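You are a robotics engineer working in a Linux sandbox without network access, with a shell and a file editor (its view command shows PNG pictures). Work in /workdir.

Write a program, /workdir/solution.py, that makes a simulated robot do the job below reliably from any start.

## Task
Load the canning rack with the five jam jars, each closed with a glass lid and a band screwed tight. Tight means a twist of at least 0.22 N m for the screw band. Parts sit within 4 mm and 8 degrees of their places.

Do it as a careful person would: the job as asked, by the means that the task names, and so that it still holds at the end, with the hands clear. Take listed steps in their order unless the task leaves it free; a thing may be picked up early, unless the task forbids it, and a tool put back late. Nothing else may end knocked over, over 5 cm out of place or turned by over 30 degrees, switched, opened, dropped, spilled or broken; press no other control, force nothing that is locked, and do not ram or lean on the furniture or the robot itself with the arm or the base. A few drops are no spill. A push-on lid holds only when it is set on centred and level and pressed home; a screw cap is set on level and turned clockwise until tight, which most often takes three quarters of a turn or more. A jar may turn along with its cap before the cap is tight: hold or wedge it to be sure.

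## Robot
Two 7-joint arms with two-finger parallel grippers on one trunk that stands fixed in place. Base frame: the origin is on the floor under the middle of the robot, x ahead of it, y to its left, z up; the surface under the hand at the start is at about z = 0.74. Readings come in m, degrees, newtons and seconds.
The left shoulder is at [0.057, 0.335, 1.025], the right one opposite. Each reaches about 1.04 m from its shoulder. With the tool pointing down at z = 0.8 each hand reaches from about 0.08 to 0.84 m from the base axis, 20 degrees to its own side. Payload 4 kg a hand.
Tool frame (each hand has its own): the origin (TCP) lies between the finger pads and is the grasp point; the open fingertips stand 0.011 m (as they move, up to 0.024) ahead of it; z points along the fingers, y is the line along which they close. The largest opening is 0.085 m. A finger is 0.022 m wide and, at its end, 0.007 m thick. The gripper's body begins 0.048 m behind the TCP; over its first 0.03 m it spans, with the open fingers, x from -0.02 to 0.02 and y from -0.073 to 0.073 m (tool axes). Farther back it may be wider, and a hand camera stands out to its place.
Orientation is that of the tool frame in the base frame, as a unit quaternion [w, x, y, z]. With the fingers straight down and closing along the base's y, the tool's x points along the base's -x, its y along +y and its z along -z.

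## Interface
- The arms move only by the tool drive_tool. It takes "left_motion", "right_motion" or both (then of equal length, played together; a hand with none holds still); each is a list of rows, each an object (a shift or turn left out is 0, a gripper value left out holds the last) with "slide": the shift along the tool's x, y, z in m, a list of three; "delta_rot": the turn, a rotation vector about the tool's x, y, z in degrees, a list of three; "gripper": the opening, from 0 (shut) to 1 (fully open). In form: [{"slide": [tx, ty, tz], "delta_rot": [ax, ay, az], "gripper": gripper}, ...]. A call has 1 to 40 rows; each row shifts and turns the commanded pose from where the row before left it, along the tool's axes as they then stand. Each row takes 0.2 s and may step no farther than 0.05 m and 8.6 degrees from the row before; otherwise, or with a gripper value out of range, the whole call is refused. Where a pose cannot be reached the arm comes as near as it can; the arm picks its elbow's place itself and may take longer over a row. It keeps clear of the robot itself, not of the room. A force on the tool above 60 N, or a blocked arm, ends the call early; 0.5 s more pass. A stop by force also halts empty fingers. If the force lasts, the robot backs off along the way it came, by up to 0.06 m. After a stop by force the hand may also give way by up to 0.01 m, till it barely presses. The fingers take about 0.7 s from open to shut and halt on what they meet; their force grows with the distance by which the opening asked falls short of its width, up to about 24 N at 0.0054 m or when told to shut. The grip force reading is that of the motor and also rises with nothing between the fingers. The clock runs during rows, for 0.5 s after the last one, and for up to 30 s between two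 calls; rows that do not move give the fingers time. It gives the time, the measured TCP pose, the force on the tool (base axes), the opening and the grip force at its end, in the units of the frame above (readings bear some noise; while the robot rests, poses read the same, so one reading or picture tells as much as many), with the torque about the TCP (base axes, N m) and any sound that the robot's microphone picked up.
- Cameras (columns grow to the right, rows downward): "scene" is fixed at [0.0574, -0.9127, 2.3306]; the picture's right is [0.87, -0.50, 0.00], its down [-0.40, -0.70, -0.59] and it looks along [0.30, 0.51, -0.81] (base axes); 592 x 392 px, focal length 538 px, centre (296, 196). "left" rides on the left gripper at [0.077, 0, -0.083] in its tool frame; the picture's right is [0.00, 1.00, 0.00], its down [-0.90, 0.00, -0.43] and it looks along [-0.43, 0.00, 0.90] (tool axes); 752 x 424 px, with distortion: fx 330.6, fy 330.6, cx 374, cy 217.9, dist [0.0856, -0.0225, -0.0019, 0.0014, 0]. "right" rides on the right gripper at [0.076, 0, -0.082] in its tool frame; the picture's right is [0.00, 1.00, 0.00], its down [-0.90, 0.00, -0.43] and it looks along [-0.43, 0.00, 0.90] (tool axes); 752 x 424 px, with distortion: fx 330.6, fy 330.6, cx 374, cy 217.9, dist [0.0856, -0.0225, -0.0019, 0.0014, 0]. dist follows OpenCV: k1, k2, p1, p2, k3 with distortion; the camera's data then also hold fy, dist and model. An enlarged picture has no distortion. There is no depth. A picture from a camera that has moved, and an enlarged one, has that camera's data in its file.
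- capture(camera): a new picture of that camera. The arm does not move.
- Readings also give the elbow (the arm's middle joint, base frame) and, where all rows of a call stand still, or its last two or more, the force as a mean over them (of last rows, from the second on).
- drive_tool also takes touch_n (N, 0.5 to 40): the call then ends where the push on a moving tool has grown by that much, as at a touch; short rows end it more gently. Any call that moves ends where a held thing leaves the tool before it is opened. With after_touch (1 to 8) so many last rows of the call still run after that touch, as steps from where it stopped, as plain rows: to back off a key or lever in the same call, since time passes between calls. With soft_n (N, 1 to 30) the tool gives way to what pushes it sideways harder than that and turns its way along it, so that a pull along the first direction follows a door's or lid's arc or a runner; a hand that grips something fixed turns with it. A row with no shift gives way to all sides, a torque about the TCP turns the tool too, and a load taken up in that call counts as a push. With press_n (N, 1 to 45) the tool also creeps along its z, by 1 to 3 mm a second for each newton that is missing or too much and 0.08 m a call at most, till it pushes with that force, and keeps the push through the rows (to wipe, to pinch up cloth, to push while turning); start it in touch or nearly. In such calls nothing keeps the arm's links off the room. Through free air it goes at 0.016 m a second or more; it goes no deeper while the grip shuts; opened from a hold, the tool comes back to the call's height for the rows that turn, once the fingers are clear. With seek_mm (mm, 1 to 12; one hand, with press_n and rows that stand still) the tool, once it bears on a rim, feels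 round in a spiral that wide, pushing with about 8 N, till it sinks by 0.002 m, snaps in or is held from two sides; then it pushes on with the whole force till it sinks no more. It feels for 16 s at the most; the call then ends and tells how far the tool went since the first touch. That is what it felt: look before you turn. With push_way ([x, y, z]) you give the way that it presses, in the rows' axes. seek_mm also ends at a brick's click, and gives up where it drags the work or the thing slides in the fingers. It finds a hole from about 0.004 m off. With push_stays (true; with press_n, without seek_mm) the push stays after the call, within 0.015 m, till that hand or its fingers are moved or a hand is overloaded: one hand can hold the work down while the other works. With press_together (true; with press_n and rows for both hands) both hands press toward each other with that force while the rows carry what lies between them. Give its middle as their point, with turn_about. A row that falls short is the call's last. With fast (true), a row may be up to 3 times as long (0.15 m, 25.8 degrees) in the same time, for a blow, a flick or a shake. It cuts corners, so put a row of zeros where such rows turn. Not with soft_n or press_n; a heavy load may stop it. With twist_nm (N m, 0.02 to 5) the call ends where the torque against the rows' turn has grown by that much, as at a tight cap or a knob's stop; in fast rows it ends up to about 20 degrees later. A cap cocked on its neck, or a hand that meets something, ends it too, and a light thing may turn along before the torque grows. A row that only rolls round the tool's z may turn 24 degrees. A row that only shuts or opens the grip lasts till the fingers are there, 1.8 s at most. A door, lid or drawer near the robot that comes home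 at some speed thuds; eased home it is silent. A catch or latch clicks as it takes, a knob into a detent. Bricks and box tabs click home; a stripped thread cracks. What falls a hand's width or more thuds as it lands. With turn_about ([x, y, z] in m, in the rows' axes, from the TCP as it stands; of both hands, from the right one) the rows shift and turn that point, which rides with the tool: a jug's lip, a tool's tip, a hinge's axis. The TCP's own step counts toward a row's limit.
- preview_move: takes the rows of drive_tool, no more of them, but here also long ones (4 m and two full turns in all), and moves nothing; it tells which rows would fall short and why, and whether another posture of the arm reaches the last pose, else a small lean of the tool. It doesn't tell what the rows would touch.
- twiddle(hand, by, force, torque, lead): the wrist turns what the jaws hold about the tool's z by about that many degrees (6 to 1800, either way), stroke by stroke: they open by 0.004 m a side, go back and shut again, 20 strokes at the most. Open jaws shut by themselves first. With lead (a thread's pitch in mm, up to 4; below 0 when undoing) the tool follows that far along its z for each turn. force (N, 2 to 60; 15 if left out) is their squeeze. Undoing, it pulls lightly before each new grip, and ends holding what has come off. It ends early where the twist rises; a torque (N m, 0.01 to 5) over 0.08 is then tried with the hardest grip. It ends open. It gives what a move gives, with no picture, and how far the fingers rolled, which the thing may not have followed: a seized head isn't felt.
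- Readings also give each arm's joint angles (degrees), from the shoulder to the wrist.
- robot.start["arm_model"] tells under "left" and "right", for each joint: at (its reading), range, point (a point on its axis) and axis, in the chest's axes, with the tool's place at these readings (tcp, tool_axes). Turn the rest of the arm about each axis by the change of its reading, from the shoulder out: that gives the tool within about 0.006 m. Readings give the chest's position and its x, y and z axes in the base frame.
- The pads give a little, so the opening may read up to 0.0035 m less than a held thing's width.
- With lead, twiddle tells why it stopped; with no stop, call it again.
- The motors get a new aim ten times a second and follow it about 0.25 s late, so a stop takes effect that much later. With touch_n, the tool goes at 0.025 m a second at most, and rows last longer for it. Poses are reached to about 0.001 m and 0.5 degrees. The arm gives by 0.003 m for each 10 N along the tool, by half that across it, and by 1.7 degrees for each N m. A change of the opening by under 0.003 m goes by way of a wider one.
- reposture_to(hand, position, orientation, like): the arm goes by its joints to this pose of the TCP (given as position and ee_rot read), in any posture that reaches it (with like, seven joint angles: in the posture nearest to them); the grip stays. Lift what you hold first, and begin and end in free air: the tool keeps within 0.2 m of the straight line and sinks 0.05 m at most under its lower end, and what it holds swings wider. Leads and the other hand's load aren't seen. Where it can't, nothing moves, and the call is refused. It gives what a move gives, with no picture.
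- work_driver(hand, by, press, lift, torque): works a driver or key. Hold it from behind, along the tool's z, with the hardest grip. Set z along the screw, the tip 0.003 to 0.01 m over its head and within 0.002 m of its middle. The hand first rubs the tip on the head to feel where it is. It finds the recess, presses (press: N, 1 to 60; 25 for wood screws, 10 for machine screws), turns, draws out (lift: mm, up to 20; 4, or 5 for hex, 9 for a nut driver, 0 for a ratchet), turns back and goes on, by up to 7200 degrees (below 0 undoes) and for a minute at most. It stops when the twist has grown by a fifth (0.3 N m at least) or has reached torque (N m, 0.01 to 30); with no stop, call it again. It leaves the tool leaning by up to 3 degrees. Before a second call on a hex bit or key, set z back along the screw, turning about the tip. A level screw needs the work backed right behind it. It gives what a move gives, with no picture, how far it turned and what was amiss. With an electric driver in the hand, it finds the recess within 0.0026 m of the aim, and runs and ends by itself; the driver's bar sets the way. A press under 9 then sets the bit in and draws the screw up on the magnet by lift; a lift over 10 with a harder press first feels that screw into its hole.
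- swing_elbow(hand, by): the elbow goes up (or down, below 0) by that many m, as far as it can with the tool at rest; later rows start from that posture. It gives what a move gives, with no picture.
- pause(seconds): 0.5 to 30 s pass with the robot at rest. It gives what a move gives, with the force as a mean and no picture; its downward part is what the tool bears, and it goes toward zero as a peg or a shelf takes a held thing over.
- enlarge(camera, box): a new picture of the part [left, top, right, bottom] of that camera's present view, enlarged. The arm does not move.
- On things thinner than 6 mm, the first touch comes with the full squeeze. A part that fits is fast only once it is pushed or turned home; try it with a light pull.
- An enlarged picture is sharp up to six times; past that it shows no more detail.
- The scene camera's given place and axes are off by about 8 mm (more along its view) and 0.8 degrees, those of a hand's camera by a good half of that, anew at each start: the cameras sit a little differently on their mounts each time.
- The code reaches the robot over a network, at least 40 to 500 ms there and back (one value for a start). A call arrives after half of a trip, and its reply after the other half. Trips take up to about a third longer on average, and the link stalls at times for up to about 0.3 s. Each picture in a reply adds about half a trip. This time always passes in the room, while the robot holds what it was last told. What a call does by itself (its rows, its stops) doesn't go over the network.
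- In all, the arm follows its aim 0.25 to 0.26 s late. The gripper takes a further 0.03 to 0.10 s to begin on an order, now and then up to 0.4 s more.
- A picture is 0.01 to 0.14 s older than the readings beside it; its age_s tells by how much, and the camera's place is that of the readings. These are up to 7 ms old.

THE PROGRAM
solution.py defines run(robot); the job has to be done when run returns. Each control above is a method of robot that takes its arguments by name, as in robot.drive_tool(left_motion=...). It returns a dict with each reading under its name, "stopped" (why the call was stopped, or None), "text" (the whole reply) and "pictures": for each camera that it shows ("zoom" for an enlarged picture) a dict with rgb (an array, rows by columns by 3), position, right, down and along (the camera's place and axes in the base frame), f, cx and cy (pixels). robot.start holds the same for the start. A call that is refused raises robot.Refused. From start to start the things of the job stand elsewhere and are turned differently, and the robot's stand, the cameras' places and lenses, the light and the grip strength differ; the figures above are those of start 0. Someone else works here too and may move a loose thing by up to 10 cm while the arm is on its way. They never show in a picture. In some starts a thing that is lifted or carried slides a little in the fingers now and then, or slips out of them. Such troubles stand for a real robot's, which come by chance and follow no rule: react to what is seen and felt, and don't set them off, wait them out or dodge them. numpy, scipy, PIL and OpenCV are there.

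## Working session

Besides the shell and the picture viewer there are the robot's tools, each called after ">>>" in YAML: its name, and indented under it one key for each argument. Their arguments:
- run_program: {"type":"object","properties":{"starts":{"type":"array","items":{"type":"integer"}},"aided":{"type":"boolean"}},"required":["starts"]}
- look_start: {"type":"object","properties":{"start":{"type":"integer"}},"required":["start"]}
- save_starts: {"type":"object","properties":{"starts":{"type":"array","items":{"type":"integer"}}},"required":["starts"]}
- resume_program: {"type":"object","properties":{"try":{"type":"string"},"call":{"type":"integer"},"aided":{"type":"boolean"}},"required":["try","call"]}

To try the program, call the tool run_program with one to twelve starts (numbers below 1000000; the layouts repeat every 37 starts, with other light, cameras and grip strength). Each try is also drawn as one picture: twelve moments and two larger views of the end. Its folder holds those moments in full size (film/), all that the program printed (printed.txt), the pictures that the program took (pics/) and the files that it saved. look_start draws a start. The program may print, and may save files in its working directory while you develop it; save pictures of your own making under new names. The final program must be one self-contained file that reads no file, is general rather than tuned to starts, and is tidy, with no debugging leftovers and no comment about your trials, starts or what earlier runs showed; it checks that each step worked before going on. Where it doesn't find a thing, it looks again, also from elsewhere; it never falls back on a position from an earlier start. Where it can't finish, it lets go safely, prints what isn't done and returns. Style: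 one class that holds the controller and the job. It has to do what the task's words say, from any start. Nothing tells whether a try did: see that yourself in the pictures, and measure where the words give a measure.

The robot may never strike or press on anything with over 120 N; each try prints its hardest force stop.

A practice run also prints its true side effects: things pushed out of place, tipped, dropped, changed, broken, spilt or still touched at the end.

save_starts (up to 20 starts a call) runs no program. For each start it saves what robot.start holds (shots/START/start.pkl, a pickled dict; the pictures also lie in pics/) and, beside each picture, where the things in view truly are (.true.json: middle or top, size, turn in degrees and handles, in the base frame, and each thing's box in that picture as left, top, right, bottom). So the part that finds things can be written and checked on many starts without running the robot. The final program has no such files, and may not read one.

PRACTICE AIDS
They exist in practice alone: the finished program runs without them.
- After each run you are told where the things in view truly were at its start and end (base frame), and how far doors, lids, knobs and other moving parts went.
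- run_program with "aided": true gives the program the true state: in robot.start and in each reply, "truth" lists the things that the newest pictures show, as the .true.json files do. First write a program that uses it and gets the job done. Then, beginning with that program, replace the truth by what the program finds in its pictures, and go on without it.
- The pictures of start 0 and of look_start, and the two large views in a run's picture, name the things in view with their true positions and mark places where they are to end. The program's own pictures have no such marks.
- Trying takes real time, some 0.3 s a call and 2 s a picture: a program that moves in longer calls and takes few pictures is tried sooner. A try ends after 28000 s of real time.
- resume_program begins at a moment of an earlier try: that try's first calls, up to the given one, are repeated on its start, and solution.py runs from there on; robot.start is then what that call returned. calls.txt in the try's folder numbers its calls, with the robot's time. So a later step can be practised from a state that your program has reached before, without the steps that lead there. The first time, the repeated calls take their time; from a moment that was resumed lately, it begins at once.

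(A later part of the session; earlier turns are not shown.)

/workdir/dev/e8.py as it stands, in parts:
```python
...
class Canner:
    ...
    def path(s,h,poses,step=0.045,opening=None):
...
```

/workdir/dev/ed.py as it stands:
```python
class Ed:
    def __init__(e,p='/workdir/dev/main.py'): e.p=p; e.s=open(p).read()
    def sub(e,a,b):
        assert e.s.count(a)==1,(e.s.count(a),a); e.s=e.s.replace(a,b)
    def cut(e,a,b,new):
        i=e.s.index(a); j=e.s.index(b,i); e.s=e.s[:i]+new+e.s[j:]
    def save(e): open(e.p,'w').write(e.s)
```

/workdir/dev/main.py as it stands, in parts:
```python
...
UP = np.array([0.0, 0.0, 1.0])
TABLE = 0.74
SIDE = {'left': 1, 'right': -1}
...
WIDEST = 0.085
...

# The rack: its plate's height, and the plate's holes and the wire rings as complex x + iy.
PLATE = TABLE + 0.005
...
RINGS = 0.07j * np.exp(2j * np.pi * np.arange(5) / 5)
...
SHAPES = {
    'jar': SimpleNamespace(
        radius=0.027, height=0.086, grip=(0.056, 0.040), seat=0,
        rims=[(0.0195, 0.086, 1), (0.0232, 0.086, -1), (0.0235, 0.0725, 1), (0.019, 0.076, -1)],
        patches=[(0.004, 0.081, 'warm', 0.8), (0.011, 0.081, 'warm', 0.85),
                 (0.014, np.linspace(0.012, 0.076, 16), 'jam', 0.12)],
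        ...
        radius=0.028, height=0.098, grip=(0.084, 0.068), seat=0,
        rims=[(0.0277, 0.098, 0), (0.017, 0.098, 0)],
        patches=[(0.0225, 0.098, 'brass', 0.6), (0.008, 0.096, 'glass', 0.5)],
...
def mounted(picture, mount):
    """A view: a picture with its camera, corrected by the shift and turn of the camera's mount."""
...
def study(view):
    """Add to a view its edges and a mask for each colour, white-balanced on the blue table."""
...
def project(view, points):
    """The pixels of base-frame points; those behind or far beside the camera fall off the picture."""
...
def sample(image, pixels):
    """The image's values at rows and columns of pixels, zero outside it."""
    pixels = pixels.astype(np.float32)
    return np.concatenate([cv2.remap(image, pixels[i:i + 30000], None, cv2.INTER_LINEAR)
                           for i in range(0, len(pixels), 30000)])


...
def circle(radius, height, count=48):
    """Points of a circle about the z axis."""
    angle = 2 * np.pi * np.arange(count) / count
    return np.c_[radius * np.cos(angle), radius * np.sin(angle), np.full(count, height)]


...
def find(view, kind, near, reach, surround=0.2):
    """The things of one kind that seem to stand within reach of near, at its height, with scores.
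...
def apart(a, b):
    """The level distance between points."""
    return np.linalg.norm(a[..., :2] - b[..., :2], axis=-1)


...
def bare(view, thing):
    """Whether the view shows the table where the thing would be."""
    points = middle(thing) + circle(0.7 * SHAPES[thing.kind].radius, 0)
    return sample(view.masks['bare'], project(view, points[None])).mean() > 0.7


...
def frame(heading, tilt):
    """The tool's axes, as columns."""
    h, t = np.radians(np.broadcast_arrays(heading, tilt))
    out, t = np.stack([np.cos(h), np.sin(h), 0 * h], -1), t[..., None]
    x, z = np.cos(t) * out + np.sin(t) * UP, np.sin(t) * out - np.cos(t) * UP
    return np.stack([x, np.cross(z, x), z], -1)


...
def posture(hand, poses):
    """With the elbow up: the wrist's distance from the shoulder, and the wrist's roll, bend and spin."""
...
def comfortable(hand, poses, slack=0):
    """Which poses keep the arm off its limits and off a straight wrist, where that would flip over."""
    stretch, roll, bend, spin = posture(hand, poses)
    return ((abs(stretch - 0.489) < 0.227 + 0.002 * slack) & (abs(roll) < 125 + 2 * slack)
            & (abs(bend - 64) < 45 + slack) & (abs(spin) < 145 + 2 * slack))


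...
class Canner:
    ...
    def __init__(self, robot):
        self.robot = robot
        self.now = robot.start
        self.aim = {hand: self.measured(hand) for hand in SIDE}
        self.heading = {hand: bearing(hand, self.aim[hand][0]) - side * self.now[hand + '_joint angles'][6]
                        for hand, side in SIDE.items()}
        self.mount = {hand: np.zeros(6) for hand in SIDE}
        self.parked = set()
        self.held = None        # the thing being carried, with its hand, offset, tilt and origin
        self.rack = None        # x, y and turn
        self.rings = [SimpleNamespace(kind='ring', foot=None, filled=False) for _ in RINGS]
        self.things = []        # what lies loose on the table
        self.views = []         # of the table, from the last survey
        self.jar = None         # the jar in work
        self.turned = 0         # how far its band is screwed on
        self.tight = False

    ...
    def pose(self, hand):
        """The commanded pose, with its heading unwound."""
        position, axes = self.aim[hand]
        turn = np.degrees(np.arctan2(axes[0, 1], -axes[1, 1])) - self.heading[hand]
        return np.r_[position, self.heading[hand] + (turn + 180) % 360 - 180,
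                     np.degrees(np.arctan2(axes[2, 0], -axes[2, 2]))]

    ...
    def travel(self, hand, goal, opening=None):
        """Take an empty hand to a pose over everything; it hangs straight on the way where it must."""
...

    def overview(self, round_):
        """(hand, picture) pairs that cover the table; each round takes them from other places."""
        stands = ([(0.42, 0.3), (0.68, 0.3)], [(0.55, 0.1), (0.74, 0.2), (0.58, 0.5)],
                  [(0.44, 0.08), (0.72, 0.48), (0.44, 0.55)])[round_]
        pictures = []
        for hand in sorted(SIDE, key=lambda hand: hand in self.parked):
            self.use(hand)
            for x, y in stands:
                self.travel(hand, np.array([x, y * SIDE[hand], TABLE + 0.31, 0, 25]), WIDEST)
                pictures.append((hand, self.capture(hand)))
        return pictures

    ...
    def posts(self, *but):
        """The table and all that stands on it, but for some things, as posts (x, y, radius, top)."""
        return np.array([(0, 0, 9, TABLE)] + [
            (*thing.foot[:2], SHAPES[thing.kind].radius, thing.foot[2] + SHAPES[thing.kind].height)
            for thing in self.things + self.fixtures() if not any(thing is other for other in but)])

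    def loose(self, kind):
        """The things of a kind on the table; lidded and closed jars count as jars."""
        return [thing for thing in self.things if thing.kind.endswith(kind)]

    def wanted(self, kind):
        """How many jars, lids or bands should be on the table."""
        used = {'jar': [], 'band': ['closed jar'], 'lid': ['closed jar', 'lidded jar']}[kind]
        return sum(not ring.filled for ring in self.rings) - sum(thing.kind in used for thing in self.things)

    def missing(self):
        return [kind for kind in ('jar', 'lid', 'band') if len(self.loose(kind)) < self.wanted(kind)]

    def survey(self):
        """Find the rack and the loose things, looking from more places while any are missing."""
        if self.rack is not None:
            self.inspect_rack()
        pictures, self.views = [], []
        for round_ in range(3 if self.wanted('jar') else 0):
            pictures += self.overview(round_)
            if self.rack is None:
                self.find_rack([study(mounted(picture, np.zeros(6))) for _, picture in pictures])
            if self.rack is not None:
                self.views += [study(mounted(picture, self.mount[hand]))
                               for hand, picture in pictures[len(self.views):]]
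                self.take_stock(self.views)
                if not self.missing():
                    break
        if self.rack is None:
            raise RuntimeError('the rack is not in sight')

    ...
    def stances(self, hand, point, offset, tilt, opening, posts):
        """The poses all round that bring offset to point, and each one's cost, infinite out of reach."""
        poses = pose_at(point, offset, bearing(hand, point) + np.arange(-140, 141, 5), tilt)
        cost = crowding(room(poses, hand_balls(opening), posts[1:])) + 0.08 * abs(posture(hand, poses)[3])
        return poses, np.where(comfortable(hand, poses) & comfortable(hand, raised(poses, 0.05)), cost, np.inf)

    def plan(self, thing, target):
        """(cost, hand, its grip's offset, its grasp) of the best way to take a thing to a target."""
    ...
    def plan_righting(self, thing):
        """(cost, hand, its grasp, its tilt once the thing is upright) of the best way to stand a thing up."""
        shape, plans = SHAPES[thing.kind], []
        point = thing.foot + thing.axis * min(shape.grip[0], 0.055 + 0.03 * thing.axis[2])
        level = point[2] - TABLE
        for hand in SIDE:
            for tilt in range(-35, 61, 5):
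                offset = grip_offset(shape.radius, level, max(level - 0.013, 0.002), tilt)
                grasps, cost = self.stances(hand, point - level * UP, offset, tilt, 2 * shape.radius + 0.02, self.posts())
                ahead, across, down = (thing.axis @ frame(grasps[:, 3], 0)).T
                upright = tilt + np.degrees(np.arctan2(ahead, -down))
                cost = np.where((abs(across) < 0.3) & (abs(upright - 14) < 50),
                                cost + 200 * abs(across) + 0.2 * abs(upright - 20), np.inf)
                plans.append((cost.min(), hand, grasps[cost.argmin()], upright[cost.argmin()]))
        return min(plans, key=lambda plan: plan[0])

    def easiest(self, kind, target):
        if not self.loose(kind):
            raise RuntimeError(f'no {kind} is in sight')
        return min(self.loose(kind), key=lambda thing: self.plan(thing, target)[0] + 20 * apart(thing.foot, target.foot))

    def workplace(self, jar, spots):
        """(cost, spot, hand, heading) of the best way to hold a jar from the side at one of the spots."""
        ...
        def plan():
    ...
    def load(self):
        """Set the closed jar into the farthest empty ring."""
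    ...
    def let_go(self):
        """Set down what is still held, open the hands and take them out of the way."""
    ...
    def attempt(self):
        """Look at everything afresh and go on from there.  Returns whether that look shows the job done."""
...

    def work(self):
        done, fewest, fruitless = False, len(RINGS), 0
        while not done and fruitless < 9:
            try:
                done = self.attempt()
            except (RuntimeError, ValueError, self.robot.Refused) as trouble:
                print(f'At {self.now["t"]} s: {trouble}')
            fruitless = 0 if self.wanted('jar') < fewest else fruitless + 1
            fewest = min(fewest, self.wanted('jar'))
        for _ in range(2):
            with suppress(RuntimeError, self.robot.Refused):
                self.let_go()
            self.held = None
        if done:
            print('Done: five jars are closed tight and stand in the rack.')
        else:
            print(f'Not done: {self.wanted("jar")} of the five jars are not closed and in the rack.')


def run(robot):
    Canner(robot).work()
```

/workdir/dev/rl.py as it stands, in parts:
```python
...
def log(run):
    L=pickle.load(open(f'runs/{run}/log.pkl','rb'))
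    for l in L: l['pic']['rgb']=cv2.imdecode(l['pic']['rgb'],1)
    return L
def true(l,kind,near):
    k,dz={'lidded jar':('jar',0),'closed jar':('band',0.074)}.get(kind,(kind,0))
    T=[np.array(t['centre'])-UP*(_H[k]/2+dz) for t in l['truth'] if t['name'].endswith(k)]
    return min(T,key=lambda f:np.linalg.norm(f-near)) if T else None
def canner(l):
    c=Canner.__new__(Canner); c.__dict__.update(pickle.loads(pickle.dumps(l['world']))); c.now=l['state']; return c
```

```bash
cd /workdir && cat dev/rl.py; ls tmp; ls runs; sed -n 1,60p runs/023_start8*/printed.txt | cut -c1-200
```

```text
import sys,pickle,cv2,numpy as np
sys.path.insert(0,'dev')
from main import *
np.set_printoptions(precision=4,suppress=True,linewidth=200)
_H={'jar':0.086,'lid':0.016,'band':0.024,'rack':0.034}
def log(run):
    L=pickle.load(open(f'runs/{run}/log.pkl','rb'))
    for l in L: l['pic']['rgb']=cv2.imdecode(l['pic']['rgb'],1)
    return L
def true(l,kind,near):
    k,dz={'lidded jar':('jar',0),'closed jar':('band',0.074)}.get(kind,(kind,0))
    T=[np.array(t['centre'])-UP*(_H[k]/2+dz) for t in l['truth'] if t['name'].endswith(k)]
    return min(T,key=lambda f:np.linalg.norm(f-near)) if T else None
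def canner(l):
    c=Canner.__new__(Canner); c.__dict__.update(pickle.loads(pickle.dumps(l['world']))); c.now=l['state']; return c
a.png
b.png
c1.py
c2.py
c3.py
c4.py
c5.py
c6.py
c7.py
c8.py
c9.py
corr2.npy
d1.py
d10.py
d2.py
d3.py
d4.py
d5.py
d6.py
d7.py
d8.py
d9.py
f1.py
f2.py
f3.py
mounts.pkl
s1.py
s2.py
s3.py
s4.py
s5.py
s6.py
sc0.png
sc1.png
sc2.png
sc3.png
sum.py
t1.py
t2.py
t3.py
t4.py
w1.py
w2.py
w3.py
010_start1
010_start12
010_start6
011_start1
011_start12
011_start23
011_start6
012_start12
012_start2
012_start6
012_start7
013_start7
014_start5
014_start7
015_start0
015_start12
015_start30
015_start7
016_start5
017_start5
018_start5
019_start5
020_start10
020_start11
020_start13
020_start14
020_start3
020_start4
020_start8
020_start9
021_start5
022_start5
023_start10
023_start11
023_start13
023_start14
023_start15
023_start16
023_start17
023_start4
023_start8
023_start9
23 47.2 calibrate right [ 0.0013  0.0019 -0.0035 -0.0002 -0.0011 -0.0053] [ 0.6365  0.068  -1.49  ] err [ 0.5 -1.   0. ] tilt 0 yaw -86.0
34 70.7 calibrate left [-0.0034  0.0016 -0.0078 -0.0082 -0.0007 -0.0027] [ 0.635   0.0684 -1.4944] err [-1.  -0.6  0. ] tilt 0 yaw -86.0
34 70.7 take_stock 14 [('jar', 0.81), ('jar', 0.81), ('jar', 0.75), ('jar', 0.74), ('lid', 0.83), ('lid', 0.82), ('lid', 0.78), ('lid', 0.77), ('lid', 0.74), ('band', 0.92), ('band', 0.91), ('band', 0
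48 101.1 take_stock 14 [('jar', 0.81), ('jar', 0.81), ('jar', 0.77), ('jar', 0.75), ('lid', 0.83), ('lid', 0.82), ('lid', 0.82), ('lid', 0.8), ('lid', 0.74), ('band', 0.92), ('band', 0.92), ('band', 0
61 133.2 take_stock 15 [('jar', 0.83), ('jar', 0.82), ('jar', 0.81), ('jar', 0.79), ('jar', 0.7), ('lid', 0.83), ('lid', 0.83), ('lid', 0.82), ('lid', 0.8), ('lid', 0.77), ('band', 0.92), ('band', 0.9
63 149.7 locate jar True [0.6615 0.2533 0.74  ] err [-0.5  0.3  0. ] tilt 0 yaw 30.0
65 152.3 locate jar True [0.6612 0.2533 0.74  ] err [-0.8  0.3  0. ] tilt 0 yaw 30.0
69 159.7 take_hold left jar [ 0.6612  0.2533  0.8001 -7.6886  0.    ] 0.0541 [-1.5, -0.2, 2.9] [0.2, 54.7, -14.2, 67.4, 12.9, 59.5, -7.7] [ 0.62  0.   58.88 -0.01]
72 165.4 check_grip 0 [-0.0002 -0.      0.0614] 0.0 err [-0.8  0.6 -0.1] tilt 0 yaw -7.0
76 173.0 move touch True [-0.9, -0.1, -2.4] short 20.0
81 179.5 locate lid True [ 0.3762 -0.1028  0.74  ] err [-0.8 -0.8  0. ] tilt 0 yaw -124.0
83 181.9 locate lid True [ 0.3754 -0.1023  0.74  ] err [-1.6 -0.3  0. ] tilt 0 yaw -124.0
87 188.0 take_hold left lid [  0.3754  -0.1023   0.7671 -53.786    0.    ] 0.0464 [-0.2, 0.3, -0.6] [39.9, 51.9, -24.4, 86.3, 26.1, 47.8, -20.3] [ 0.54 -0.   44.88 -0.15]
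90 192.8 locate jar True [0.3198 0.0788 0.74  ] err [-0.2 -0.2  0. ] tilt 0 yaw -7.0
90 192.8 check_grip 0 [ 0.0006 -0.      0.027 ] 0.0 err [0.2 0.2 0.1] tilt 0 yaw -115.0
96 200.5 move touch True [0.4, 0.7, 0.8] short 11.4
97 201.5 put lid [  0.3193   0.0792   0.8474 -44.1152   0.    ] dz 1.6 err [-0.1 -0.2 -0.4] tilt 0 yaw -115.0 [0.2, 0.1, 1.2]
101 205.9 locate band True [0.4362 0.0178 0.74  ] err [-0.8 -0.2  0. ] tilt 0 yaw -109.0
103 208.1 locate band True [0.4362 0.0178 0.74  ] err [-0.8 -0.2  0. ] tilt 0 yaw -109.0
107 214.6 take_hold left band [  0.4362   0.0178   0.7637 -39.8691   0.    ] 0.0563 [0.2, 0.8, 0.3] [27.5, 46.9, -19.4, 97.1, 22.5, 39.8, -19.1] [ 0.5   0.   38.21 -0.04]
110 221.7 locate lidded jar True [0.3193 0.0795 0.74  ] err [-0.7  0.5  0. ] tilt 0 yaw -7.0
110 221.7 check_grip 0 [ 0.0001 -0.      0.0245] 0.0 err [-0.4 -0.7  0.3] tilt 0 yaw 27.0
116 229.6 move touch True [0.2, -0.3, 0.3] short 9.5
117 230.6 put band [ 0.3193  0.0794  0.844  95.7175  0.    ] dz -0.5 err [ 0.  -0.9 -0.5] tilt 0 yaw 26.0 [0.1, 0.1, -1.7]
118 239.0 stroke 280 [0.3202 0.0796 0.8408] [1.5, -1.5, 2.0] band err [ 0.3 -0.5 -2. ] tilt 0 yaw 106.0 jar err [ 0.3 -0.5  0. ] tilt 0 yaw -23.0
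123 252.6 locate closed jar True [0.3188 0.0798 0.742 ] err [-0.2 -0.2  0. ] tilt 0 yaw 106.0
125 254.5 locate closed jar True [0.3185 0.0803 0.744 ] err [-0.5  0.3  2. ] tilt 0 yaw 106.0
130 261.8 take_hold left closed jar [ 0.3185  0.0803  0.8417 95.7469  0.    ] 0.0558 [1.4, 0.1, 0.4] [77.5, 29.7, 46.2, 121.1, -32.5, 41.9, -105.8] [   0.39   -0.     36.05 -140.  ]
131 267.7 stroke 190 [0.3173 0.0801 0.8404] [-0.2, -0.4, 0.7] band err [ 1.5 -0.7  0. ] tilt 1 yaw -84.0 jar err [ 1.5 -0.7  0. ] tilt 1 yaw -29.0
134 282.1 reposture right [ 0.69 -0.61  1.15 -5.   90.  ] [-38.7, 29.5, -0.4, 110.3, 40.9, -57.2, -25.0]
138 300.2 take_hold right jar [  0.3195   0.0753   0.7796 100.      75.    ] 0.054 [-0.7, -0.6, 3.7] [2.5, 73.7, -21.1, 121.6, 81.2, -55.5, 16.9] [  0.37 102.93  77.24 168.77]
139 301.9 take_hold left band [ 0.3185  0.0803  0.839  95.7469  0.    ] 0.0563 [0.2, 0.2, -0.5] [76.7, 29.9, 45.4, 120.9, -32.5, 41.8, -105.9] [   0.39   -0.     35.55 -140.  ]
143 306.8 twist_home True 83 70 [-0.04, -0.19, 0.53] [1.1, -0.8, -0.1] band err [-0.5 -0.7  0. ] tilt 0 yaw -97.0 jar err [-0.5 -0.7  0. ] tilt 0 yaw -31.0
148 324.0 reposture right [ 0.38 -0.58  0.97  0.    0.  ] [-38.9, 17.7, -0.7, 100.0, 0.1, 62.2, 38.3]
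152 330.8 locate closed jar True [0.3183 0.0813 0.74  ] err [-0.7  0.3  0. ] tilt 0 yaw -96.0
154 332.4 locate closed jar True [0.3178 0.0815 0.74  ] err [-1.2  0.5  0. ] tilt 0 yaw -96.0
157 338.4 take_hold left closed jar [  0.3178   0.0814   0.8286 -44.2509   5.    ] 0.0558 [0.2, 0.6, 0.7] [48.4, 24.0, 6.1, 125.9, -6.0, 25.1, 6.7] [ 0.35 -0.01 25.71  0.07]
160 343.4 locate ring True [0.7045 0.0738 0.745 ] err [-1.2 -0.5  0. ] tilt 0 yaw -86.0
160 343.4 check_grip 4 [-0.0061  0.      0.0877] 5.0 err [ 0.8 -0.8  1.2] tilt 0 yaw -74.0
164 350.2 move touch True [-0.5, 0.1, -2.0] short 11.2
165 351.2 put closed jar [  0.7031   0.0744   0.8341 -21.9609   5.006 ] dz 1.7 err [ 0.4 -0.3  1.7] tilt 1 yaw -74.0 [0.5, 0.9, -2.1]
169 356.6 locate lid True [ 0.5151 -0.2108  0.74  ] err [ 0.1 -0.8  0. ] tilt 0 yaw 32.0
171 358.8 locate lid True [ 0.5146 -0.2101  0.74  ] err [-0.4 -0.1  0. ] tilt 0 yaw 32.0
174 363.9 take_hold left lid [  0.514   -0.2094   0.768  -49.993    5.    ] 0.0459 [-0.3, 0.0, -0.6] [52.5, 66.6, 8.1, 45.0, -8.2, 63.7, 3.7] [ 0.69 -0.   64.69  0.01]
177 370.3 locate jar True [0.3764 0.1867 0.74  ] err [-0.6 -0.3  0. ] tilt 0 yaw 117.0
177 370.3 check_grip 0 [-0.0023 -0.      0.0278] 5.0 err [ 0.1 -0.3 -0. ] tilt 1 yaw 55.0
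181 375.8 move touch True [-1.0, 1.3, 0.1] short 10.8
182 376.8 put lid [  0.3763   0.1868   0.8477 -25.0897   5.    ] dz 1.4 err [-0.7  0.3  0.4] tilt 2 yaw 55.0 [0.5, 0.8, -0.8]
186 382.2 locate band True [ 0.4931 -0.131   0.74  ] err [0.1 0.  0. ] tilt 0 yaw -86.0
188 384.4 locate band True [ 0.4926 -0.1307  0.74  ] err [-0.4  0.3  0. ] tilt 0 yaw -86.0
193 391.9 take_hold left band [  0.4926  -0.1307   0.7637 -46.9153   0.    ] 0.0559 [-0.4, 0.6, 0.3] [50.6, 59.5, 8.8, 62.3, -8.9, 58.7, 5.4] [ 0.64 -0.   59.67  0.  ]
196 399.6 locate lidded jar True [0.3757 0.187  0.74  ] err [-1.3 -0.   0. ] tilt 0 yaw 118.0
196 399.6 check_grip 0 [ 0.0009 -0.      0.0244] 0.0 err [ 0.9 -1.3 -1.7] tilt 1 yaw 79.0
201 407.6 move touch True [-0.7, 0.0, 0.2] short 7.4
202 409.4 put band [  0.3761   0.1862   0.8418 115.1015   0.    ] dz -2.6 err [ 0.5 -0.8 -2.6] tilt 0 yaw 79.0 [-0.4, -1.6, 2.5]
203 417.7 stroke 280 [0.3777 0.1876 0.8384] [1.8, 0.5, 3.0] band err [-0.3 -0.  -2. ] tilt 0 yaw 160.0 jar err [-0.3 -0.   0. ] tilt 0 yaw 108.0
207 428.5 locate closed jar True [0.3752 0.188  0.742 ] err [-0.8  1.   0. ] tilt 0 yaw 160.0
209 430.2 locate closed jar True [0.3747 0.1882 0.744 ] err [-1.3  1.2  2. ] tilt 0 yaw 160.0
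212 435.5 take_hold left closed jar [  0.3747   0.1882   0.8417 115.087    0.    ] 0.0563 [-0.1, 1.1, 0.0] [44.8, 24.7, 27.5, 123.0, -19.3, 36.2, -118.8] [   0.37   -0.     34.72 -139.88]
213 441.4 stroke 190 [0.3742 0.1878 0.8393] [-1.5, -0.5, -0.4] band err [ 0.7 -0.8  0. ] tilt 0 yaw -31.0 jar err [ 0.7 -0.8  0. ] tilt 0 yaw 101.0
```

```bash
cd /workdir && cat tmp/s2.py; grep -h take_stock runs/023_*/printed.txt | cut -c1-40 | awk '{print $1,$2,$4}' | tr '\n' ';'; cat > tmp/g1.py <<'E'
import sys; sys.path.insert(0,'dev')
from rl import *
L=log('023_start8')
ov=[l for l in L if 'overview' in l['tag']][:16]
c=canner([l for l in L if 'sight' in l['tag']][0])
views=[study(mounted(l['pic'],c.mount[l['cam']])) for l in ov]
T={}
for l in ov:
    for t in l['truth']:
        if t['name'].endswith('jar'): T[tuple(t['centre'])]=1
for p in T:
    foot=np.r_[p[:2],TABLE]; th=SimpleNamespace(kind='jar',foot=foot)
    print(p,[('%.2f'%max([f.score for f in find(v,'jar',foot,0.006)],default=0))+('b' if bare(v,th) else '') for v in views])
E
python tmp/g1.py
```

```text
import sys,glob,time,resource; sys.path.insert(0,'dev')
from rl import *
for d in sorted(sum((glob.glob('runs/'+a+'*/log.pkl') for a in sys.argv[1:]),[])):
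    d=d[5:-8]; L=log(d)
    for i in range(len(L)-3):
        if all(l['tag'].endswith('overview') for l in L[i:i+4]) and (i==0 or not L[i-1]['tag'].endswith('overview')):
            j=next((k for k in range(i+4,len(L)) if 'sight' in L[k]['tag']),None)
            if j is None: break
            c=canner(L[j]); V=[study(mounted(l['pic'],c.mount[l['cam']])) for l in L[i:i+4]]; t=time.time(); w=c.wanted; c.jar=None; c.wanted=lambda k:99; c.take_stock(V); c.wanted=w
            print(d,i,round(time.time()-t,1),c.missing(),len(c.things),'minscore %.2f'%min([t.score for t in c.things]+[9]),[t.kind for t in c.things if "up" in t.kind])
print(resource.getrusage(0).ru_maxrss/1e3)
34 67.3 15;251 496.9 10;34 69.7 15;34 60.7 15;474 857.0 4;515 916.4 4;34 64.3 15;34 73.6 15;34 68.2 15;35 72.1 15;270 530.4 9;401 785.8 6;423 832.1 6;34 71.9 15;34 70.7 14;48 101.1 14;61 133.2 15;362 757.5 7;35 68.6 15;57 109.9 15;(0.662, 0.253, 0.783) ['0.00', '0.81', '0.00', '0.00', '0.78', '0.71', '0.77', '0.00', '0.00', '0.00', '0.00', '0.00', '0.00', '0.69', '0.73', '0.00']
(0.377, 0.187, 0.783) ['0.47', '0.00', '0.00', '0.00', '0.44', '0.00', '0.00', '0.00', '0.00', '0.00', '0.70', '0.00', '0.00', '0.36', '0.00', '0.00']
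(0.396, 0.31, 0.783) ['0.75', '0.00', '0.00', '0.00', '0.00', '0.00', '0.00', '0.00', '0.00', '0.00', '0.00', '0.00', '0.00', '0.72', '0.00', '0.79']
(0.592, 0.524, 0.783) ['0.71', '0.74', '0.00', '0.00', '0.00', '0.00', '0.77', '0.00', '0.00', '0.00', '0.00', '0.00', '0.00', '0.00', '0.72', '0.83']
(0.738, 0.382, 0.783) ['0.00', '0.81', '0.00', '0.00', '0.68', '0.73', '0.00', '0.00', '0.00', '0.00', '0.00', '0.00', '0.00', '0.00', '0.82', '0.00']
```

```bash
cd /workdir && cat >> tmp/g1.py <<'E'
foot=np.r_[0.377,0.187,TABLE]; ims=[]
for i in (0,4,10,13):
    v=views[i]; px=project(v,foot+0.06*UP).astype(int); im=np.pad(v.rgb,((60,60),(60,60),(0,0)))[px[1]:px[1]+120,px[0]:px[0]+120]
    ims.append(cv2.resize(im,None,fx=3,fy=3,interpolation=cv2.INTER_CUBIC))
top=np.hstack(ims); bot=np.hstack([views[0].rgb,views[4].rgb])[:,:top.shape[1]]
cv2.imwrite('tmp/a.png',np.vstack([top,bot])[...,::-1])
E
python tmp/g1.py >/dev/null
```

```text
(no output)
```

View /workdir/tmp/a.png

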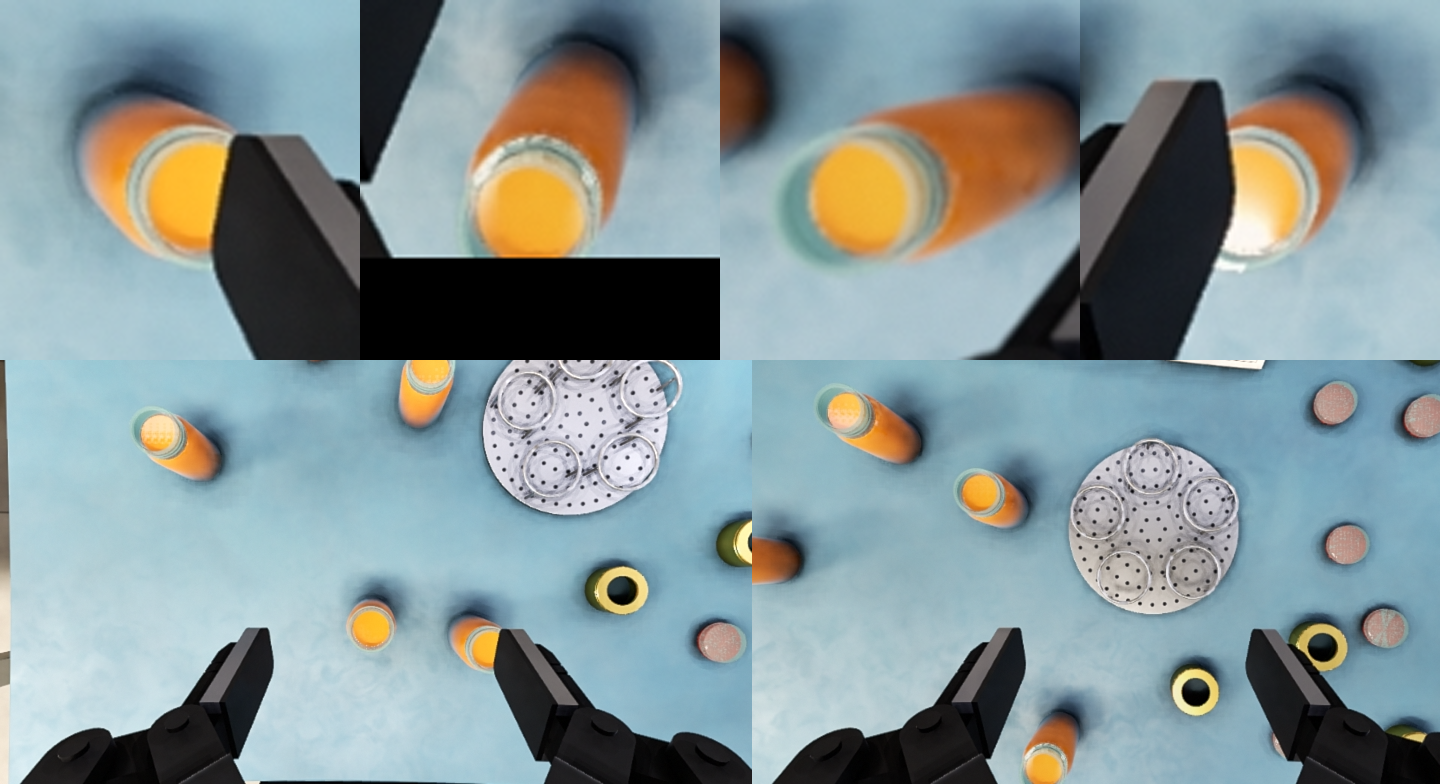

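```bash
cd /workdir && cat > tmp/g2.py <<'E'
import sys,glob,json; sys.path.insert(0,'dev')
from rl import *
L=log('023_start8'); l=[l for l in L if 'overview' in l['tag']][0]
v0=mounted(l['pic'],np.zeros(6)); pos=np.array(l['state']['left_position'])
free=np.ones((424,752),np.uint8)
cv2.fillPoly(free,[np.array([(25,424),(70,368),(135,345),(185,340),(240,265),(276,265),(276,315),(215,424)]),np.array([(727,424),(682,368),(617,345),(570,340),(520,265),(492,265),(492,315),(545,424)])],0)
def cover(stands,r,h):
    P=np.mgrid[0.24:0.96:0.02,0:0.72:0.02,TABLE:TABLE+.01:1].reshape(3,-1).T; n=0
    for x,y in stands:
        for s in (1,-1):
            v=SimpleNamespace(**vars(v0)); v.origin=v0.origin-pos+[x,y*s,TABLE+0.31]
            n=n+sample(free,project(v,P[:,None]+circle(r,h,16))).min(1).astype(int)
    return n.reshape(36,-1)
def show(*S):
    A=[cover(s,r,h) for s in S for r,h in((0.026,0.09),(0.028,0.02))]
    for i in range(35,-1,-1): print('%.2f'%(0.24+0.02*i),*[''.join(str(min(k,9)) if k else '.' for k in a[i]) for a in A],sep='  ')
R=([(0.42, 0.3), (0.68, 0.3)], [(0.55, 0.1), (0.74, 0.2), (0.58, 0.5)],[(0.44, 0.08), (0.72, 0.48), (0.44, 0.55)])
if __name__=='__main__':
    show(R[0],R[0]+R[1]+R[2])
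    X=[(t['name'].split()[-1],*t['centre']) for f in glob.glob('shots/*/pics/*scene*.true.json') for t in (lambda j:j if isinstance(j,list) else j['things'])(json.load(open(f))) if 'centre' in t]
    for k in set(x[0] for x in X):
        a=np.array([x[1:] for x in X if x[0]==k]); print(k,len(a),a.min(0),a.max(0))
E
python tmp/g2.py
```

```text
0.94  ....................................  ....................................  222222211111111111111111111.........  222223333322222222222222222222111111
0.92  ....................................  22222111111111111111111111111111111.  222222211222222222222222222111111111  444444444433333333333333333333222221
0.90  ....................................  22222111111111111111111111111111111.  222222212222222222222222222111111111  444444444433333333333333333333222221
0.88  22111111111111111111111111111111....  22222111111111111111111111111111111.  443333323333333333333333333222221111  444444444433333333333333333333222221
0.86  22111111111111111111111111111111....  22222111111111111111111111111111111.  443333323333333333333333333222221111  444444444433333333333333333333222221
0.84  22111111111111111111111111111111....  22222111111111111111111111111111111.  443333323333333333333333333222221111  444444444433333333333333333333222221
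0.82  22111111111111111111111111111111....  22222111111111111111111111111111111.  443333323333333333333333333222221111  444444555544444444444444444444333332
0.80  22111111111111111111111111111111....  22222111111111111111111111111111111.  443333323333333333333333333222221111  666666766655555554444444444444333332
0.78  22111111111111111111111111111111....  22222111111111111111111111111111111.  443333323344444444444444444333332222  666666777766666555555555544444333332
0.76  22111111111111111111111111111111....  22222111111111111111111111111111111.  665544434555554444444444444333332222  666666777766666555555555544444333332
0.74  22111111111111111111111111111111....  22222111111111111111111111111111111.  664444545666554444555544444333332222  655566777766666544455555544444333332
0.72  22111111111111111111111111111111....  22222111111111111111111111111111111.  664444545666554433345544444322222222  555556777766666333445555544444222332
0.70  22111111111111111111111111111111....  22222111111111111111111111111111111.  654444545666554433345544444322221222  455556777766665333344555544443222232
0.68  2211111....11111111....111111111....  222221...111111111111...11111111111.  554444534556554333324434444322221222  677778889999998655566666655554333333
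0.66  2211111....11111111.....11111111....  44444111112222222222111112222222222.  443344534556553333323322444322221122  889998999999999766676677666665444443
0.64  221111.....11111111.....11111111....  44444111112222222222111111222222222.  665556656767766555545433445433332222  888887999999999766676666546665444442
0.62  44222111111222222221111112222222....  44443111112222222222111111222222222.  886666667778877666666544455554442222  888887889999999866676666545565444442
0.60  43111111111222222221111111111222....  44433111112222222222111111122222222.  875566666778877766666544444444442222  888787778999999866776666544556444442
0.58  23111111112222222222111111111112....  23333111112222222222111111111112222.  675555555677766665665544444443231222  677886778899999865676666544444333342
0.56  22111111112222222222111111111111....  22233111122222222222211111111111122.  555555555666766665554433333332221122  666886778999999766667666544444322332
0.54  22111111122222222222211111111111....  22223111122222222222211111111111112.  454555555666666655555433333332221122  555565667877777656667666544444322231
0.52  22111111111111111111111111111111....  22222111222222222222221111111111111.  454455555555545444444433333332221112  555555668877776655556655433333222221
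0.50  22111111111111111111111111111111....  22222111222222222222221111111111111.  454445555554433444444433333332221111  555554668877766555556655433333222221
0.48  22111111111111111111111111111111....  22222111111111111111111111111111111.  454444445544433333445433333333221111  555554567655555434445555433333222221
0.46  22111111111111111111111111111111....  22222111111111111111111111111111111.  454444444344433333335433333333221111  555554545655555433355555433333322221
0.44  22111111111111111111111111111111....  22222111111111111111111111111111111.  44334444332343333334332333333332....  55444444553345543333345543333332221.
0.42  2211111....11111111....111111111....  222221...111111111111...11111111111.  543334432222333333311..222222221....  64444333444333543333323343333333211.
0.40  2211111....11111111.....11111111....  22222.....1111111111.....1111111111.  332223321112333333211..122222221....  64444223434333343233223323333333111.
0.38  221111.....11111111.....11111111....  22222.....1111111111......111111111.  332222221112323333211..122222221....  65444223434433342222112211222222111.
0.36  22111......11111111......1111111....  22221.....1111111111......111111111.  33222111..12321111211..112222222....  43332111323333332222112211222222111.
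0.34  21.........11111111..........111....  22211.....1111111111.......11111111.  421111111..12111111.1..111111222....  43322111212222221111112211122222211.
0.32  .1........1111111111...........1....  .1111.....1111111111...........1111.  221111111.1111111111..11111111121...  23222111211111221111..2211111112211.
0.30  ..........1111111111................  ...11....111111111111............11.  22111111111111111111..11111111111...  22122111221111121111111211111111121.
0.28  .........111111111111...............  ....1....111111111111.............1.  .........111111111111...............  22212111122111111111111111111111111.
0.26  ....................................  ........11111111111111..............  ....................................  22211111222111111111221111111111111.
0.24  ....................................  ........11111111111111..............  ....................................  ........11111111111111..............
rack 40 [ 0.437 -0.083  0.757] [0.731 0.166 0.757]
lid 200 [ 0.286 -0.556  0.748] [0.894 0.344 0.748]
jar 200 [ 0.315 -0.039  0.783] [0.84  0.576 0.783]
band 200 [ 0.312 -0.523  0.752] [0.911 0.194 0.752]
```

```bash
cd /workdir && cat > tmp/g3.py <<'E'
import sys; sys.path.insert(0,'tmp')
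import g2
from g2 import *
def cover(stands,r,h):
    P=np.mgrid[0.24:0.96:0.02,0:0.72:0.02,TABLE:TABLE+.01:1].reshape(3,-1).T; n=0
    for x,y,t in stands:
        for s in (1,-1):
            M=frame(0,t)@frame(0,25).T
            v=SimpleNamespace(**vars(v0)); v.origin=M@(v0.origin-pos)+[x,y*s,TABLE+0.31]; v.axes=M@v0.axes
            n=n+sample(free,project(v,P[:,None]+circle(r,h,16))).min(1).astype(int)
    return n.reshape(36,-1)
g2.cover=cover
R=([(0.42, 0.3,25), (0.68, 0.3,25)], [(0.42,0.2,0),(0.55, 0.1,25), (0.74, 0.2,25), (0.58, 0.5,25)],[(0.44, 0.08,25), (0.72, 0.48,25), (0.44, 0.55,25),(0.4,0.42,0)])
show(R[0]+R[1],R[0]+R[1]+R[2])
for s in sum(R,[]): p=np.array([s[0],s[1],TABLE+0.31,0,s[2]]); print(s,np.round(posture('left',p),2),comfortable('left',p))
E
python tmp/g3.py
```

```text
0.94  222222211111111111111111111.........  222222222211111111111111111111......  222222211111111111111111111.........  222223333322222222222222222222111111
0.92  222222211111111111111111111.........  44444333332222222222222222222211111.  222222211222222222222222222111111111  444444444433333333333333333333222221
0.90  222222211111111111111111111.........  44444333332222222222222222222211111.  222222212222222222222222222111111111  444444444433333333333333333333222221
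0.88  44333332222222222222222222211111....  44444333332222222222222222222211111.  443333323333333333333333333222221111  444444444433333333333333333333222221
0.86  44333332222222222222222222211111....  44444333332222222222222222222211111.  443333323333333333333333333222221111  444444444433333333333333333333222221
0.84  44333332222222222222222222211111....  44444333332222222222222222222211111.  443333323333333333333333333222221111  444444444433333333333333333333222221
0.82  44333332222222222222222222211111....  444443444433333333333333333333222221  443333323333333333333333333222221111  444444555544444444444444444444333332
0.80  44333332222222222222222222211111....  666665655544444443333333333333222221  443333323333333333333333333222221111  666666766655555554444444444444333332
0.78  443333322233333333333333333222221111  666665666655555444444444433333222221  443333323344444444444444444333332222  666666777766666555555555544444333332
0.76  665544433444443333333333333222221111  666665666655555444444444433333222221  665544434555554444444444444333332222  666666777766666555555555544444333332
0.74  664444544555443333444433333222221111  655565666655555433344444433333222221  664444545666554444555544444333332222  655566777766666544455555544444333332
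0.72  664444544555443333344433333222221111  555555666655555333334444433333222221  664444545666554433345544444322222222  555556777766666333445555544444222332
0.70  654444544555443333344433333222221111  455555666655555333333444433333222221  654444545666554433345544444322221222  455556777766665333344555544443222232
0.68  554444533445443333323323333222221111  455555555655555333333333433333222221  554444534556554333324434444322221222  677778889999998655566666655554333333
0.66  443344533445443333322211333222221111  667775666666666444443344444444333331  443344534556553333323322444322221122  889998999999999766676677666665444443
0.64  443334433445444333322211223222221111  666664666666666444443333324444333331  665556656767766555545433445433332222  888887999999999766676666546665444442
0.62  664444444556555444433322233333331111  666664556666666544443333323344333331  886666667778877666666544455554442222  888887889999999866676666545565444442
0.60  653344444556555544433322222223331111  666564555666666544443333322334333331  875566666778877766666544444444442222  888787778999999866776666544556444442
0.58  45333333345544444333232222222112.111  455664555566666543343333322222222231  675555555677766665665544444443231222  677886778899999865676666544444333342
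0.56  33333333344444444333232222222111..11  444664555666666443334333322222111221  555555555666766665554433333332221122  666886778999999766667666544444322332
0.54  23233333344434443333332222222111..11  33334344454444433333433332222211112.  454555555666666655555433333332221122  555565667877777656667666544444322231
0.52  23223333333322322222232222222111...1  33333344554444333333443332222211111.  454455555555545444444433333332221112  555555668877776655556655433333222221
0.50  45443444444322233333343322222111....  55555465665554434444554443322211111.  676656666665544555555544333332221111  777776879988877666667766544333222221
0.48  45443333443322222233443322222211....  55555455543333322333444443322211111.  676655556766655555667655444444332221  777777889877777656667777655444333332
0.46  45443333323322222222443322222211....  55555454343333322224444443332221111.  676655556566655555557655444444332221  777777877877777655577777655544433332
0.44  55444333332322222223343332222221....  55555444332233322223334443332221111.  66556555554565555556554554444443111.  776677777755677655555677655544433321
0.42  65444332222222222221111221111111....  65555433333222322233322243333222111.  765555554444555555533224433333321111  866676667665557655555455655554443221
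0.40  44333321111222222221111122111111....  65555333323222222233222223333222111.  554445443334555555433223443333321111  866775567565555654554455455554442221
0.38  44333311111222222221111122111111....  66555333333322222222111111222211111.  554444443334545555433223443333321111  876775567666555644443344334444332221
0.36  44333221111222222221111112211111....  44443222222222222222111111222211111.  554443432234543333433223344333331111  656654446555555544443344334444332221
0.34  432222211112222222211111111..111....  44433222222222222222111111122211111.  643334433223433333323223333223331111  656554445444444433333344333444333221
0.32  2311122211222222112211111111...1....  23333222223222222222111111111111111.  442224443233333322332233333322232111  465554445443334433332244333333333221
0.30  2111122211222221111211111111........  2223322223322222222221111111111..11.  432234443333322122232233333212222111  454554445543333433333334333333322321
0.28  11111222222222211111211111111.......  22223222233322222222211111111111..1.  11112333333322212222322222111.111111  555454444554333333333333333333332221
0.26  .11112222111111......11111111.......  .1112222333322221111121111111111....  .11223333221111.1111122222111..11111  444344445554333322223433333333332221
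0.24  .11112222111111......11111111.......  .11122223333322211111211111111111...  .11223333221111.1111122222111...1111  222233334433322322222322222111112111
(0.42, 0.3, 25) [  0.39   5.14  44.66 -11.44] True
(0.68, 0.3, 25) [ 0.58  2.18 51.96 -5.03] True
(0.42, 0.2, 0) [  0.51  -0.    75.62 -20.4 ] True
(0.55, 0.1, 25) [  0.53  16.87  52.44 -40.93] True
(0.74, 0.2, 25) [  0.65   6.62  60.53 -15.76] True
(0.58, 0.5, 25) [  0.52 -12.42  49.64  28.99] True
(0.44, 0.08, 25) [  0.47  21.99  53.38 -56.04] True
(0.72, 0.48, 25) [ 0.63 -7.48 58.64 17.78] True
(0.44, 0.55, 25) [  0.45 -20.61  51.15  50.97] True
(0.4, 0.42, 0) [ 0.49 -0.   74.63 13.92] True
```

```bash
cd /workdir && cat > tmp/g4.py <<'E'
import sys,glob; sys.path.insert(0,'dev')
from rl import *
import main
opts={'now':[(0.0277,0.098,0),(0.017,0.098,0)],'097':[(0.0277,0.097,0),(0.017,0.097,0)],'28/097':[(0.028,0.097,0),(0.0172,0.097,0)],'28/0975':[(0.028,0.0975,0),(0.017,0.0975,0)],'282/096/098':[(0.0282,0.096,0),(0.017,0.098,0)]}
E={k:[] for k in opts}; S={k:[] for k in opts}
for d in sorted(glob.glob('runs/023*/log.pkl')):
    L=pickle.load(open(d,'rb'))
    for l in L:
        if l['tag'].endswith('load/take/pick') or 'inspect_rack' in l['tag']:
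            l['pic']['rgb']=cv2.imdecode(l['pic']['rgb'],1); c=canner(l); v=study(mounted(l['pic'],c.mount[l['cam']]))
            for k,r in opts.items():
                SHAPES['closed jar'].rims=r
                if 'inspect' in l['tag']:
                    S[k]+=[max([f.score for f in find(v,'closed jar',g.foot,0.003,0)],default=0) for g in c.rings if g.filled]
                else:
                    t=true(l,'closed jar',c.jar.foot); 
                    F=[find(v,'closed jar',np.r_[t[:2],TABLE+z],0.009) for z in (0,0.008,0.01)]
                    if not F[0]: continue
                    e=complex(*(F[0][0].foot-t)[:2])*np.exp(-1j*np.radians(c.pose(l['cam'])[3]))*1e3
                    E[k].append([e.real,e.imag,F[0][0].score,*[F[0][0].score-(f[0].score if f else 0) for f in F[1:]]])
for k in opts:
    a=np.array(E[k]); print(k,len(a),'mean',a.mean(0).round(2),'sd',a.std(0).round(2),'min',a.min(0).round(2),'rack scores',np.round(np.percentile(S[k],[0,5,10,50]),2))
E
python tmp/g4.py
```

```text
now 54 mean [ 0.47 -0.15  0.84  0.22  0.37] sd [0.98 0.56 0.04 0.05 0.06] min [-1.8  -1.23  0.75  0.13  0.26] rack scores [0.   0.74 0.77 0.82]
097 54 mean [ 0.01 -0.17  0.84  0.15  0.29] sd [1.09 0.59 0.04 0.05 0.05] min [-2.51 -1.29  0.74  0.07  0.2 ] rack scores [0.   0.74 0.77 0.82]
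28/097 54 mean [-0.19 -0.15  0.84  0.24  0.38] sd [0.93 0.57 0.03 0.05 0.05] min [-2.51 -1.24  0.75  0.16  0.26] rack scores [0.   0.75 0.77 0.82]
28/0975 54 mean [ 0.17 -0.17  0.83  0.24  0.37] sd [0.97 0.59 0.03 0.04 0.05] min [-1.8  -1.35  0.75  0.16  0.26] rack scores [0.   0.74 0.77 0.82]
282/096/098 54 mean [-0.18 -0.19  0.83  0.22  0.35] sd [0.8  0.58 0.02 0.04 0.05] min [-2.15 -1.46  0.76  0.16  0.24] rack scores [0.   0.74 0.77 0.82]
```

```bash
cd /workdir && cat dev/ed.py && python - <<'E'
import sys; sys.path.insert(0,'dev')
from ed import Ed
e=Ed('dev/main.py')
e.sub("rims=[(0.0277, 0.098, 0), (0.017, 0.098, 0)],","rims=[(0.0282, 0.096, 0), (0.017, 0.098, 0)],")
e.sub('''        stands = ([(0.42, 0.3), (0.68, 0.3)], [(0.55, 0.1), (0.74, 0.2), (0.58, 0.5)],
                  [(0.44, 0.08), (0.72, 0.48), (0.44, 0.55)])[round_]
        pictures = []
''','''        pictures = []
''')
e.sub('''    def overview(self, round_):
        """(hand, picture) pairs that cover the table; each round takes them from other places."""
''','''    def overview(self, stands):
        """(hand, picture) pairs of the table, taken by each hand from these stands."""
''')
e.sub('''            for x, y in stands:
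                self.travel(hand, np.array([x, y * SIDE[hand], TABLE + 0.31, 0, 25]), WIDEST)''','''            for x, y, tilt in stands:
                self.travel(hand, np.array([x, y * SIDE[hand], TABLE + 0.31, 0, tilt]), WIDEST)''')
e.sub('''        for round_ in range(3 if self.wanted('jar') else 0):
            pictures += self.overview(round_)''','''        for stands in STANDS if self.wanted('jar') else []:
            pictures += self.overview(stands)''')
e.sub('''# The rack: its plate's height''','''# Three rounds of stands (x, y to the hand's own side, tilt) from which a hand's camera surveys the table.
STANDS = [[(0.42, 0.3, 25), (0.68, 0.3, 25)],
          [(0.58, 0.5, 25), (0.74, 0.2, 25), (0.55, 0.1, 25), (0.42, 0.2, 0)],
          [(0.44, 0.08, 25), (0.72, 0.48, 25), (0.44, 0.55, 25), (0.4, 0.42, 0)]]

# The rack: its plate's height''')
e.sub("# the thing being carried, with its hand, offset, tilt and origin","# the thing being carried, with its hand, its offset and the tilt that levels it")
e.save()
E
awk 'length>120{print FILENAME": "FNR": "length}' dev/main.py; python -m pyflakes dev/main.py 2>&1 | head
```

```text
class Ed:
    def __init__(e,p='/workdir/dev/main.py'): e.p=p; e.s=open(p).read()
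    def sub(e,a,b):
        assert e.s.count(a)==1,(e.s.count(a),a); e.s=e.s.replace(a,b)
    def cut(e,a,b,new):
        i=e.s.index(a); j=e.s.index(b,i); e.s=e.s[:i]+new+e.s[j:]
    def save(e): open(e.p,'w').write(e.s)
dev/main.py: 872: 122
dev/main.py: 883: 121
python3.13: No module named pyflakes
```

```bash
cd /workdir && python - <<'E'
import sys; sys.path.insert(0,'dev')
from ed import Ed
e=Ed('dev/main.py')
e.sub('''                grasps, cost = self.stances(hand, point - level * UP, offset, tilt, 2 * shape.radius + 0.02, self.posts())
''','''                grasps, cost = self.stances(hand, point - level * UP, offset, tilt,
                                            2 * shape.radius + 0.02, self.posts())
''')
e.sub('''        return min(self.loose(kind), key=lambda thing: self.plan(thing, target)[0] + 20 * apart(thing.foot, target.foot))
''','''        return min(self.loose(kind),
                   key=lambda thing: self.plan(thing, target)[0] + 20 * apart(thing.foot, target.foot))
''')
e.cut('    def work(self):','\n\ndef run(robot)','''    def report(self, done):
        if done:
            print('Done: five jars are closed tight and stand in the rack.')
        elif not self.wanted('jar'):
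            print('Not done: all five jars were loaded, but the rack could not be checked.')
        else:
            print(f'Not done: {self.wanted("jar")} of the five jars are not closed and in the rack.')
            for kind in self.missing():
                print(f'A {kind} was not found standing on the table.')

    def work(self):
        """Attempt the job until it is done, or until many attempts in a row have loaded no jar."""
        done, fewest, fruitless = False, len(RINGS), 0
        while not done and fruitless < 9:
            try:
                done = self.attempt()
            except Exception as trouble:
                print(f'At {self.now["t"]} s: {trouble}')
            fruitless = 0 if self.wanted('jar') < fewest else fruitless + 1
            fewest = min(fewest, self.wanted('jar'))
        for _ in range(2):
            with suppress(RuntimeError, self.robot.Refused):
                self.let_go()
            self.held = None
        self.report(done)
''')
e.save()
E
python - <<'E'
import ast,re
s=open('/workdir/dev/main.py').read(); t=ast.parse(s)
names=[n.name for n in ast.walk(t) if isinstance(n,(ast.FunctionDef,ast.ClassDef))]+[x.id for n in t.body if isinstance(n,ast.Assign) for x in ast.walk(n) if isinstance(x,ast.Name) and isinstance(x.ctx,ast.Store)]+[a.asname or a.name for n in t.body if isinstance(n,(ast.Import,ast.ImportFrom)) for a in n.names]
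print('unused',[n for n in set(names) if len(re.findall(r'\b'+n+r'\b',s))<2])
for f in ast.walk(t):
    if isinstance(f,ast.FunctionDef):
        st={x.id for x in ast.walk(f) if isinstance(x,ast.Name) and isinstance(x.ctx,ast.Store)}|{a.arg for a in f.args.args}; ld={x.id for x in ast.walk(f) if isinstance(x,ast.Name) and isinstance(x.ctx,ast.Load)}
        if st-ld-{'_'}: print(f.name,st-ld-{'_'})
for m in 'table bare dim jam warm brass gilt pale rosy mint glass steel'.split(): print(m,s.count("'"+m+"'"),end='; ')
E
cd /workdir; tail -12 dev/main.py; cat dev/main.py dev/tail.py > solution.py
```

```text
unused ['__init__']
stances {'self'}
table 1; bare 2; dim 4; jam 7; warm 2; brass 5; gilt 4; pale 1; rosy 3; mint 2; glass 6; steel 2;                 print(f'At {self.now["t"]} s: {trouble}')
            fruitless = 0 if self.wanted('jar') < fewest else fruitless + 1
            fewest = min(fewest, self.wanted('jar'))
        for _ in range(2):
            with suppress(RuntimeError, self.robot.Refused):
                self.let_go()
            self.held = None
        self.report(done)


def run(robot):
    Canner(robot).work()
```

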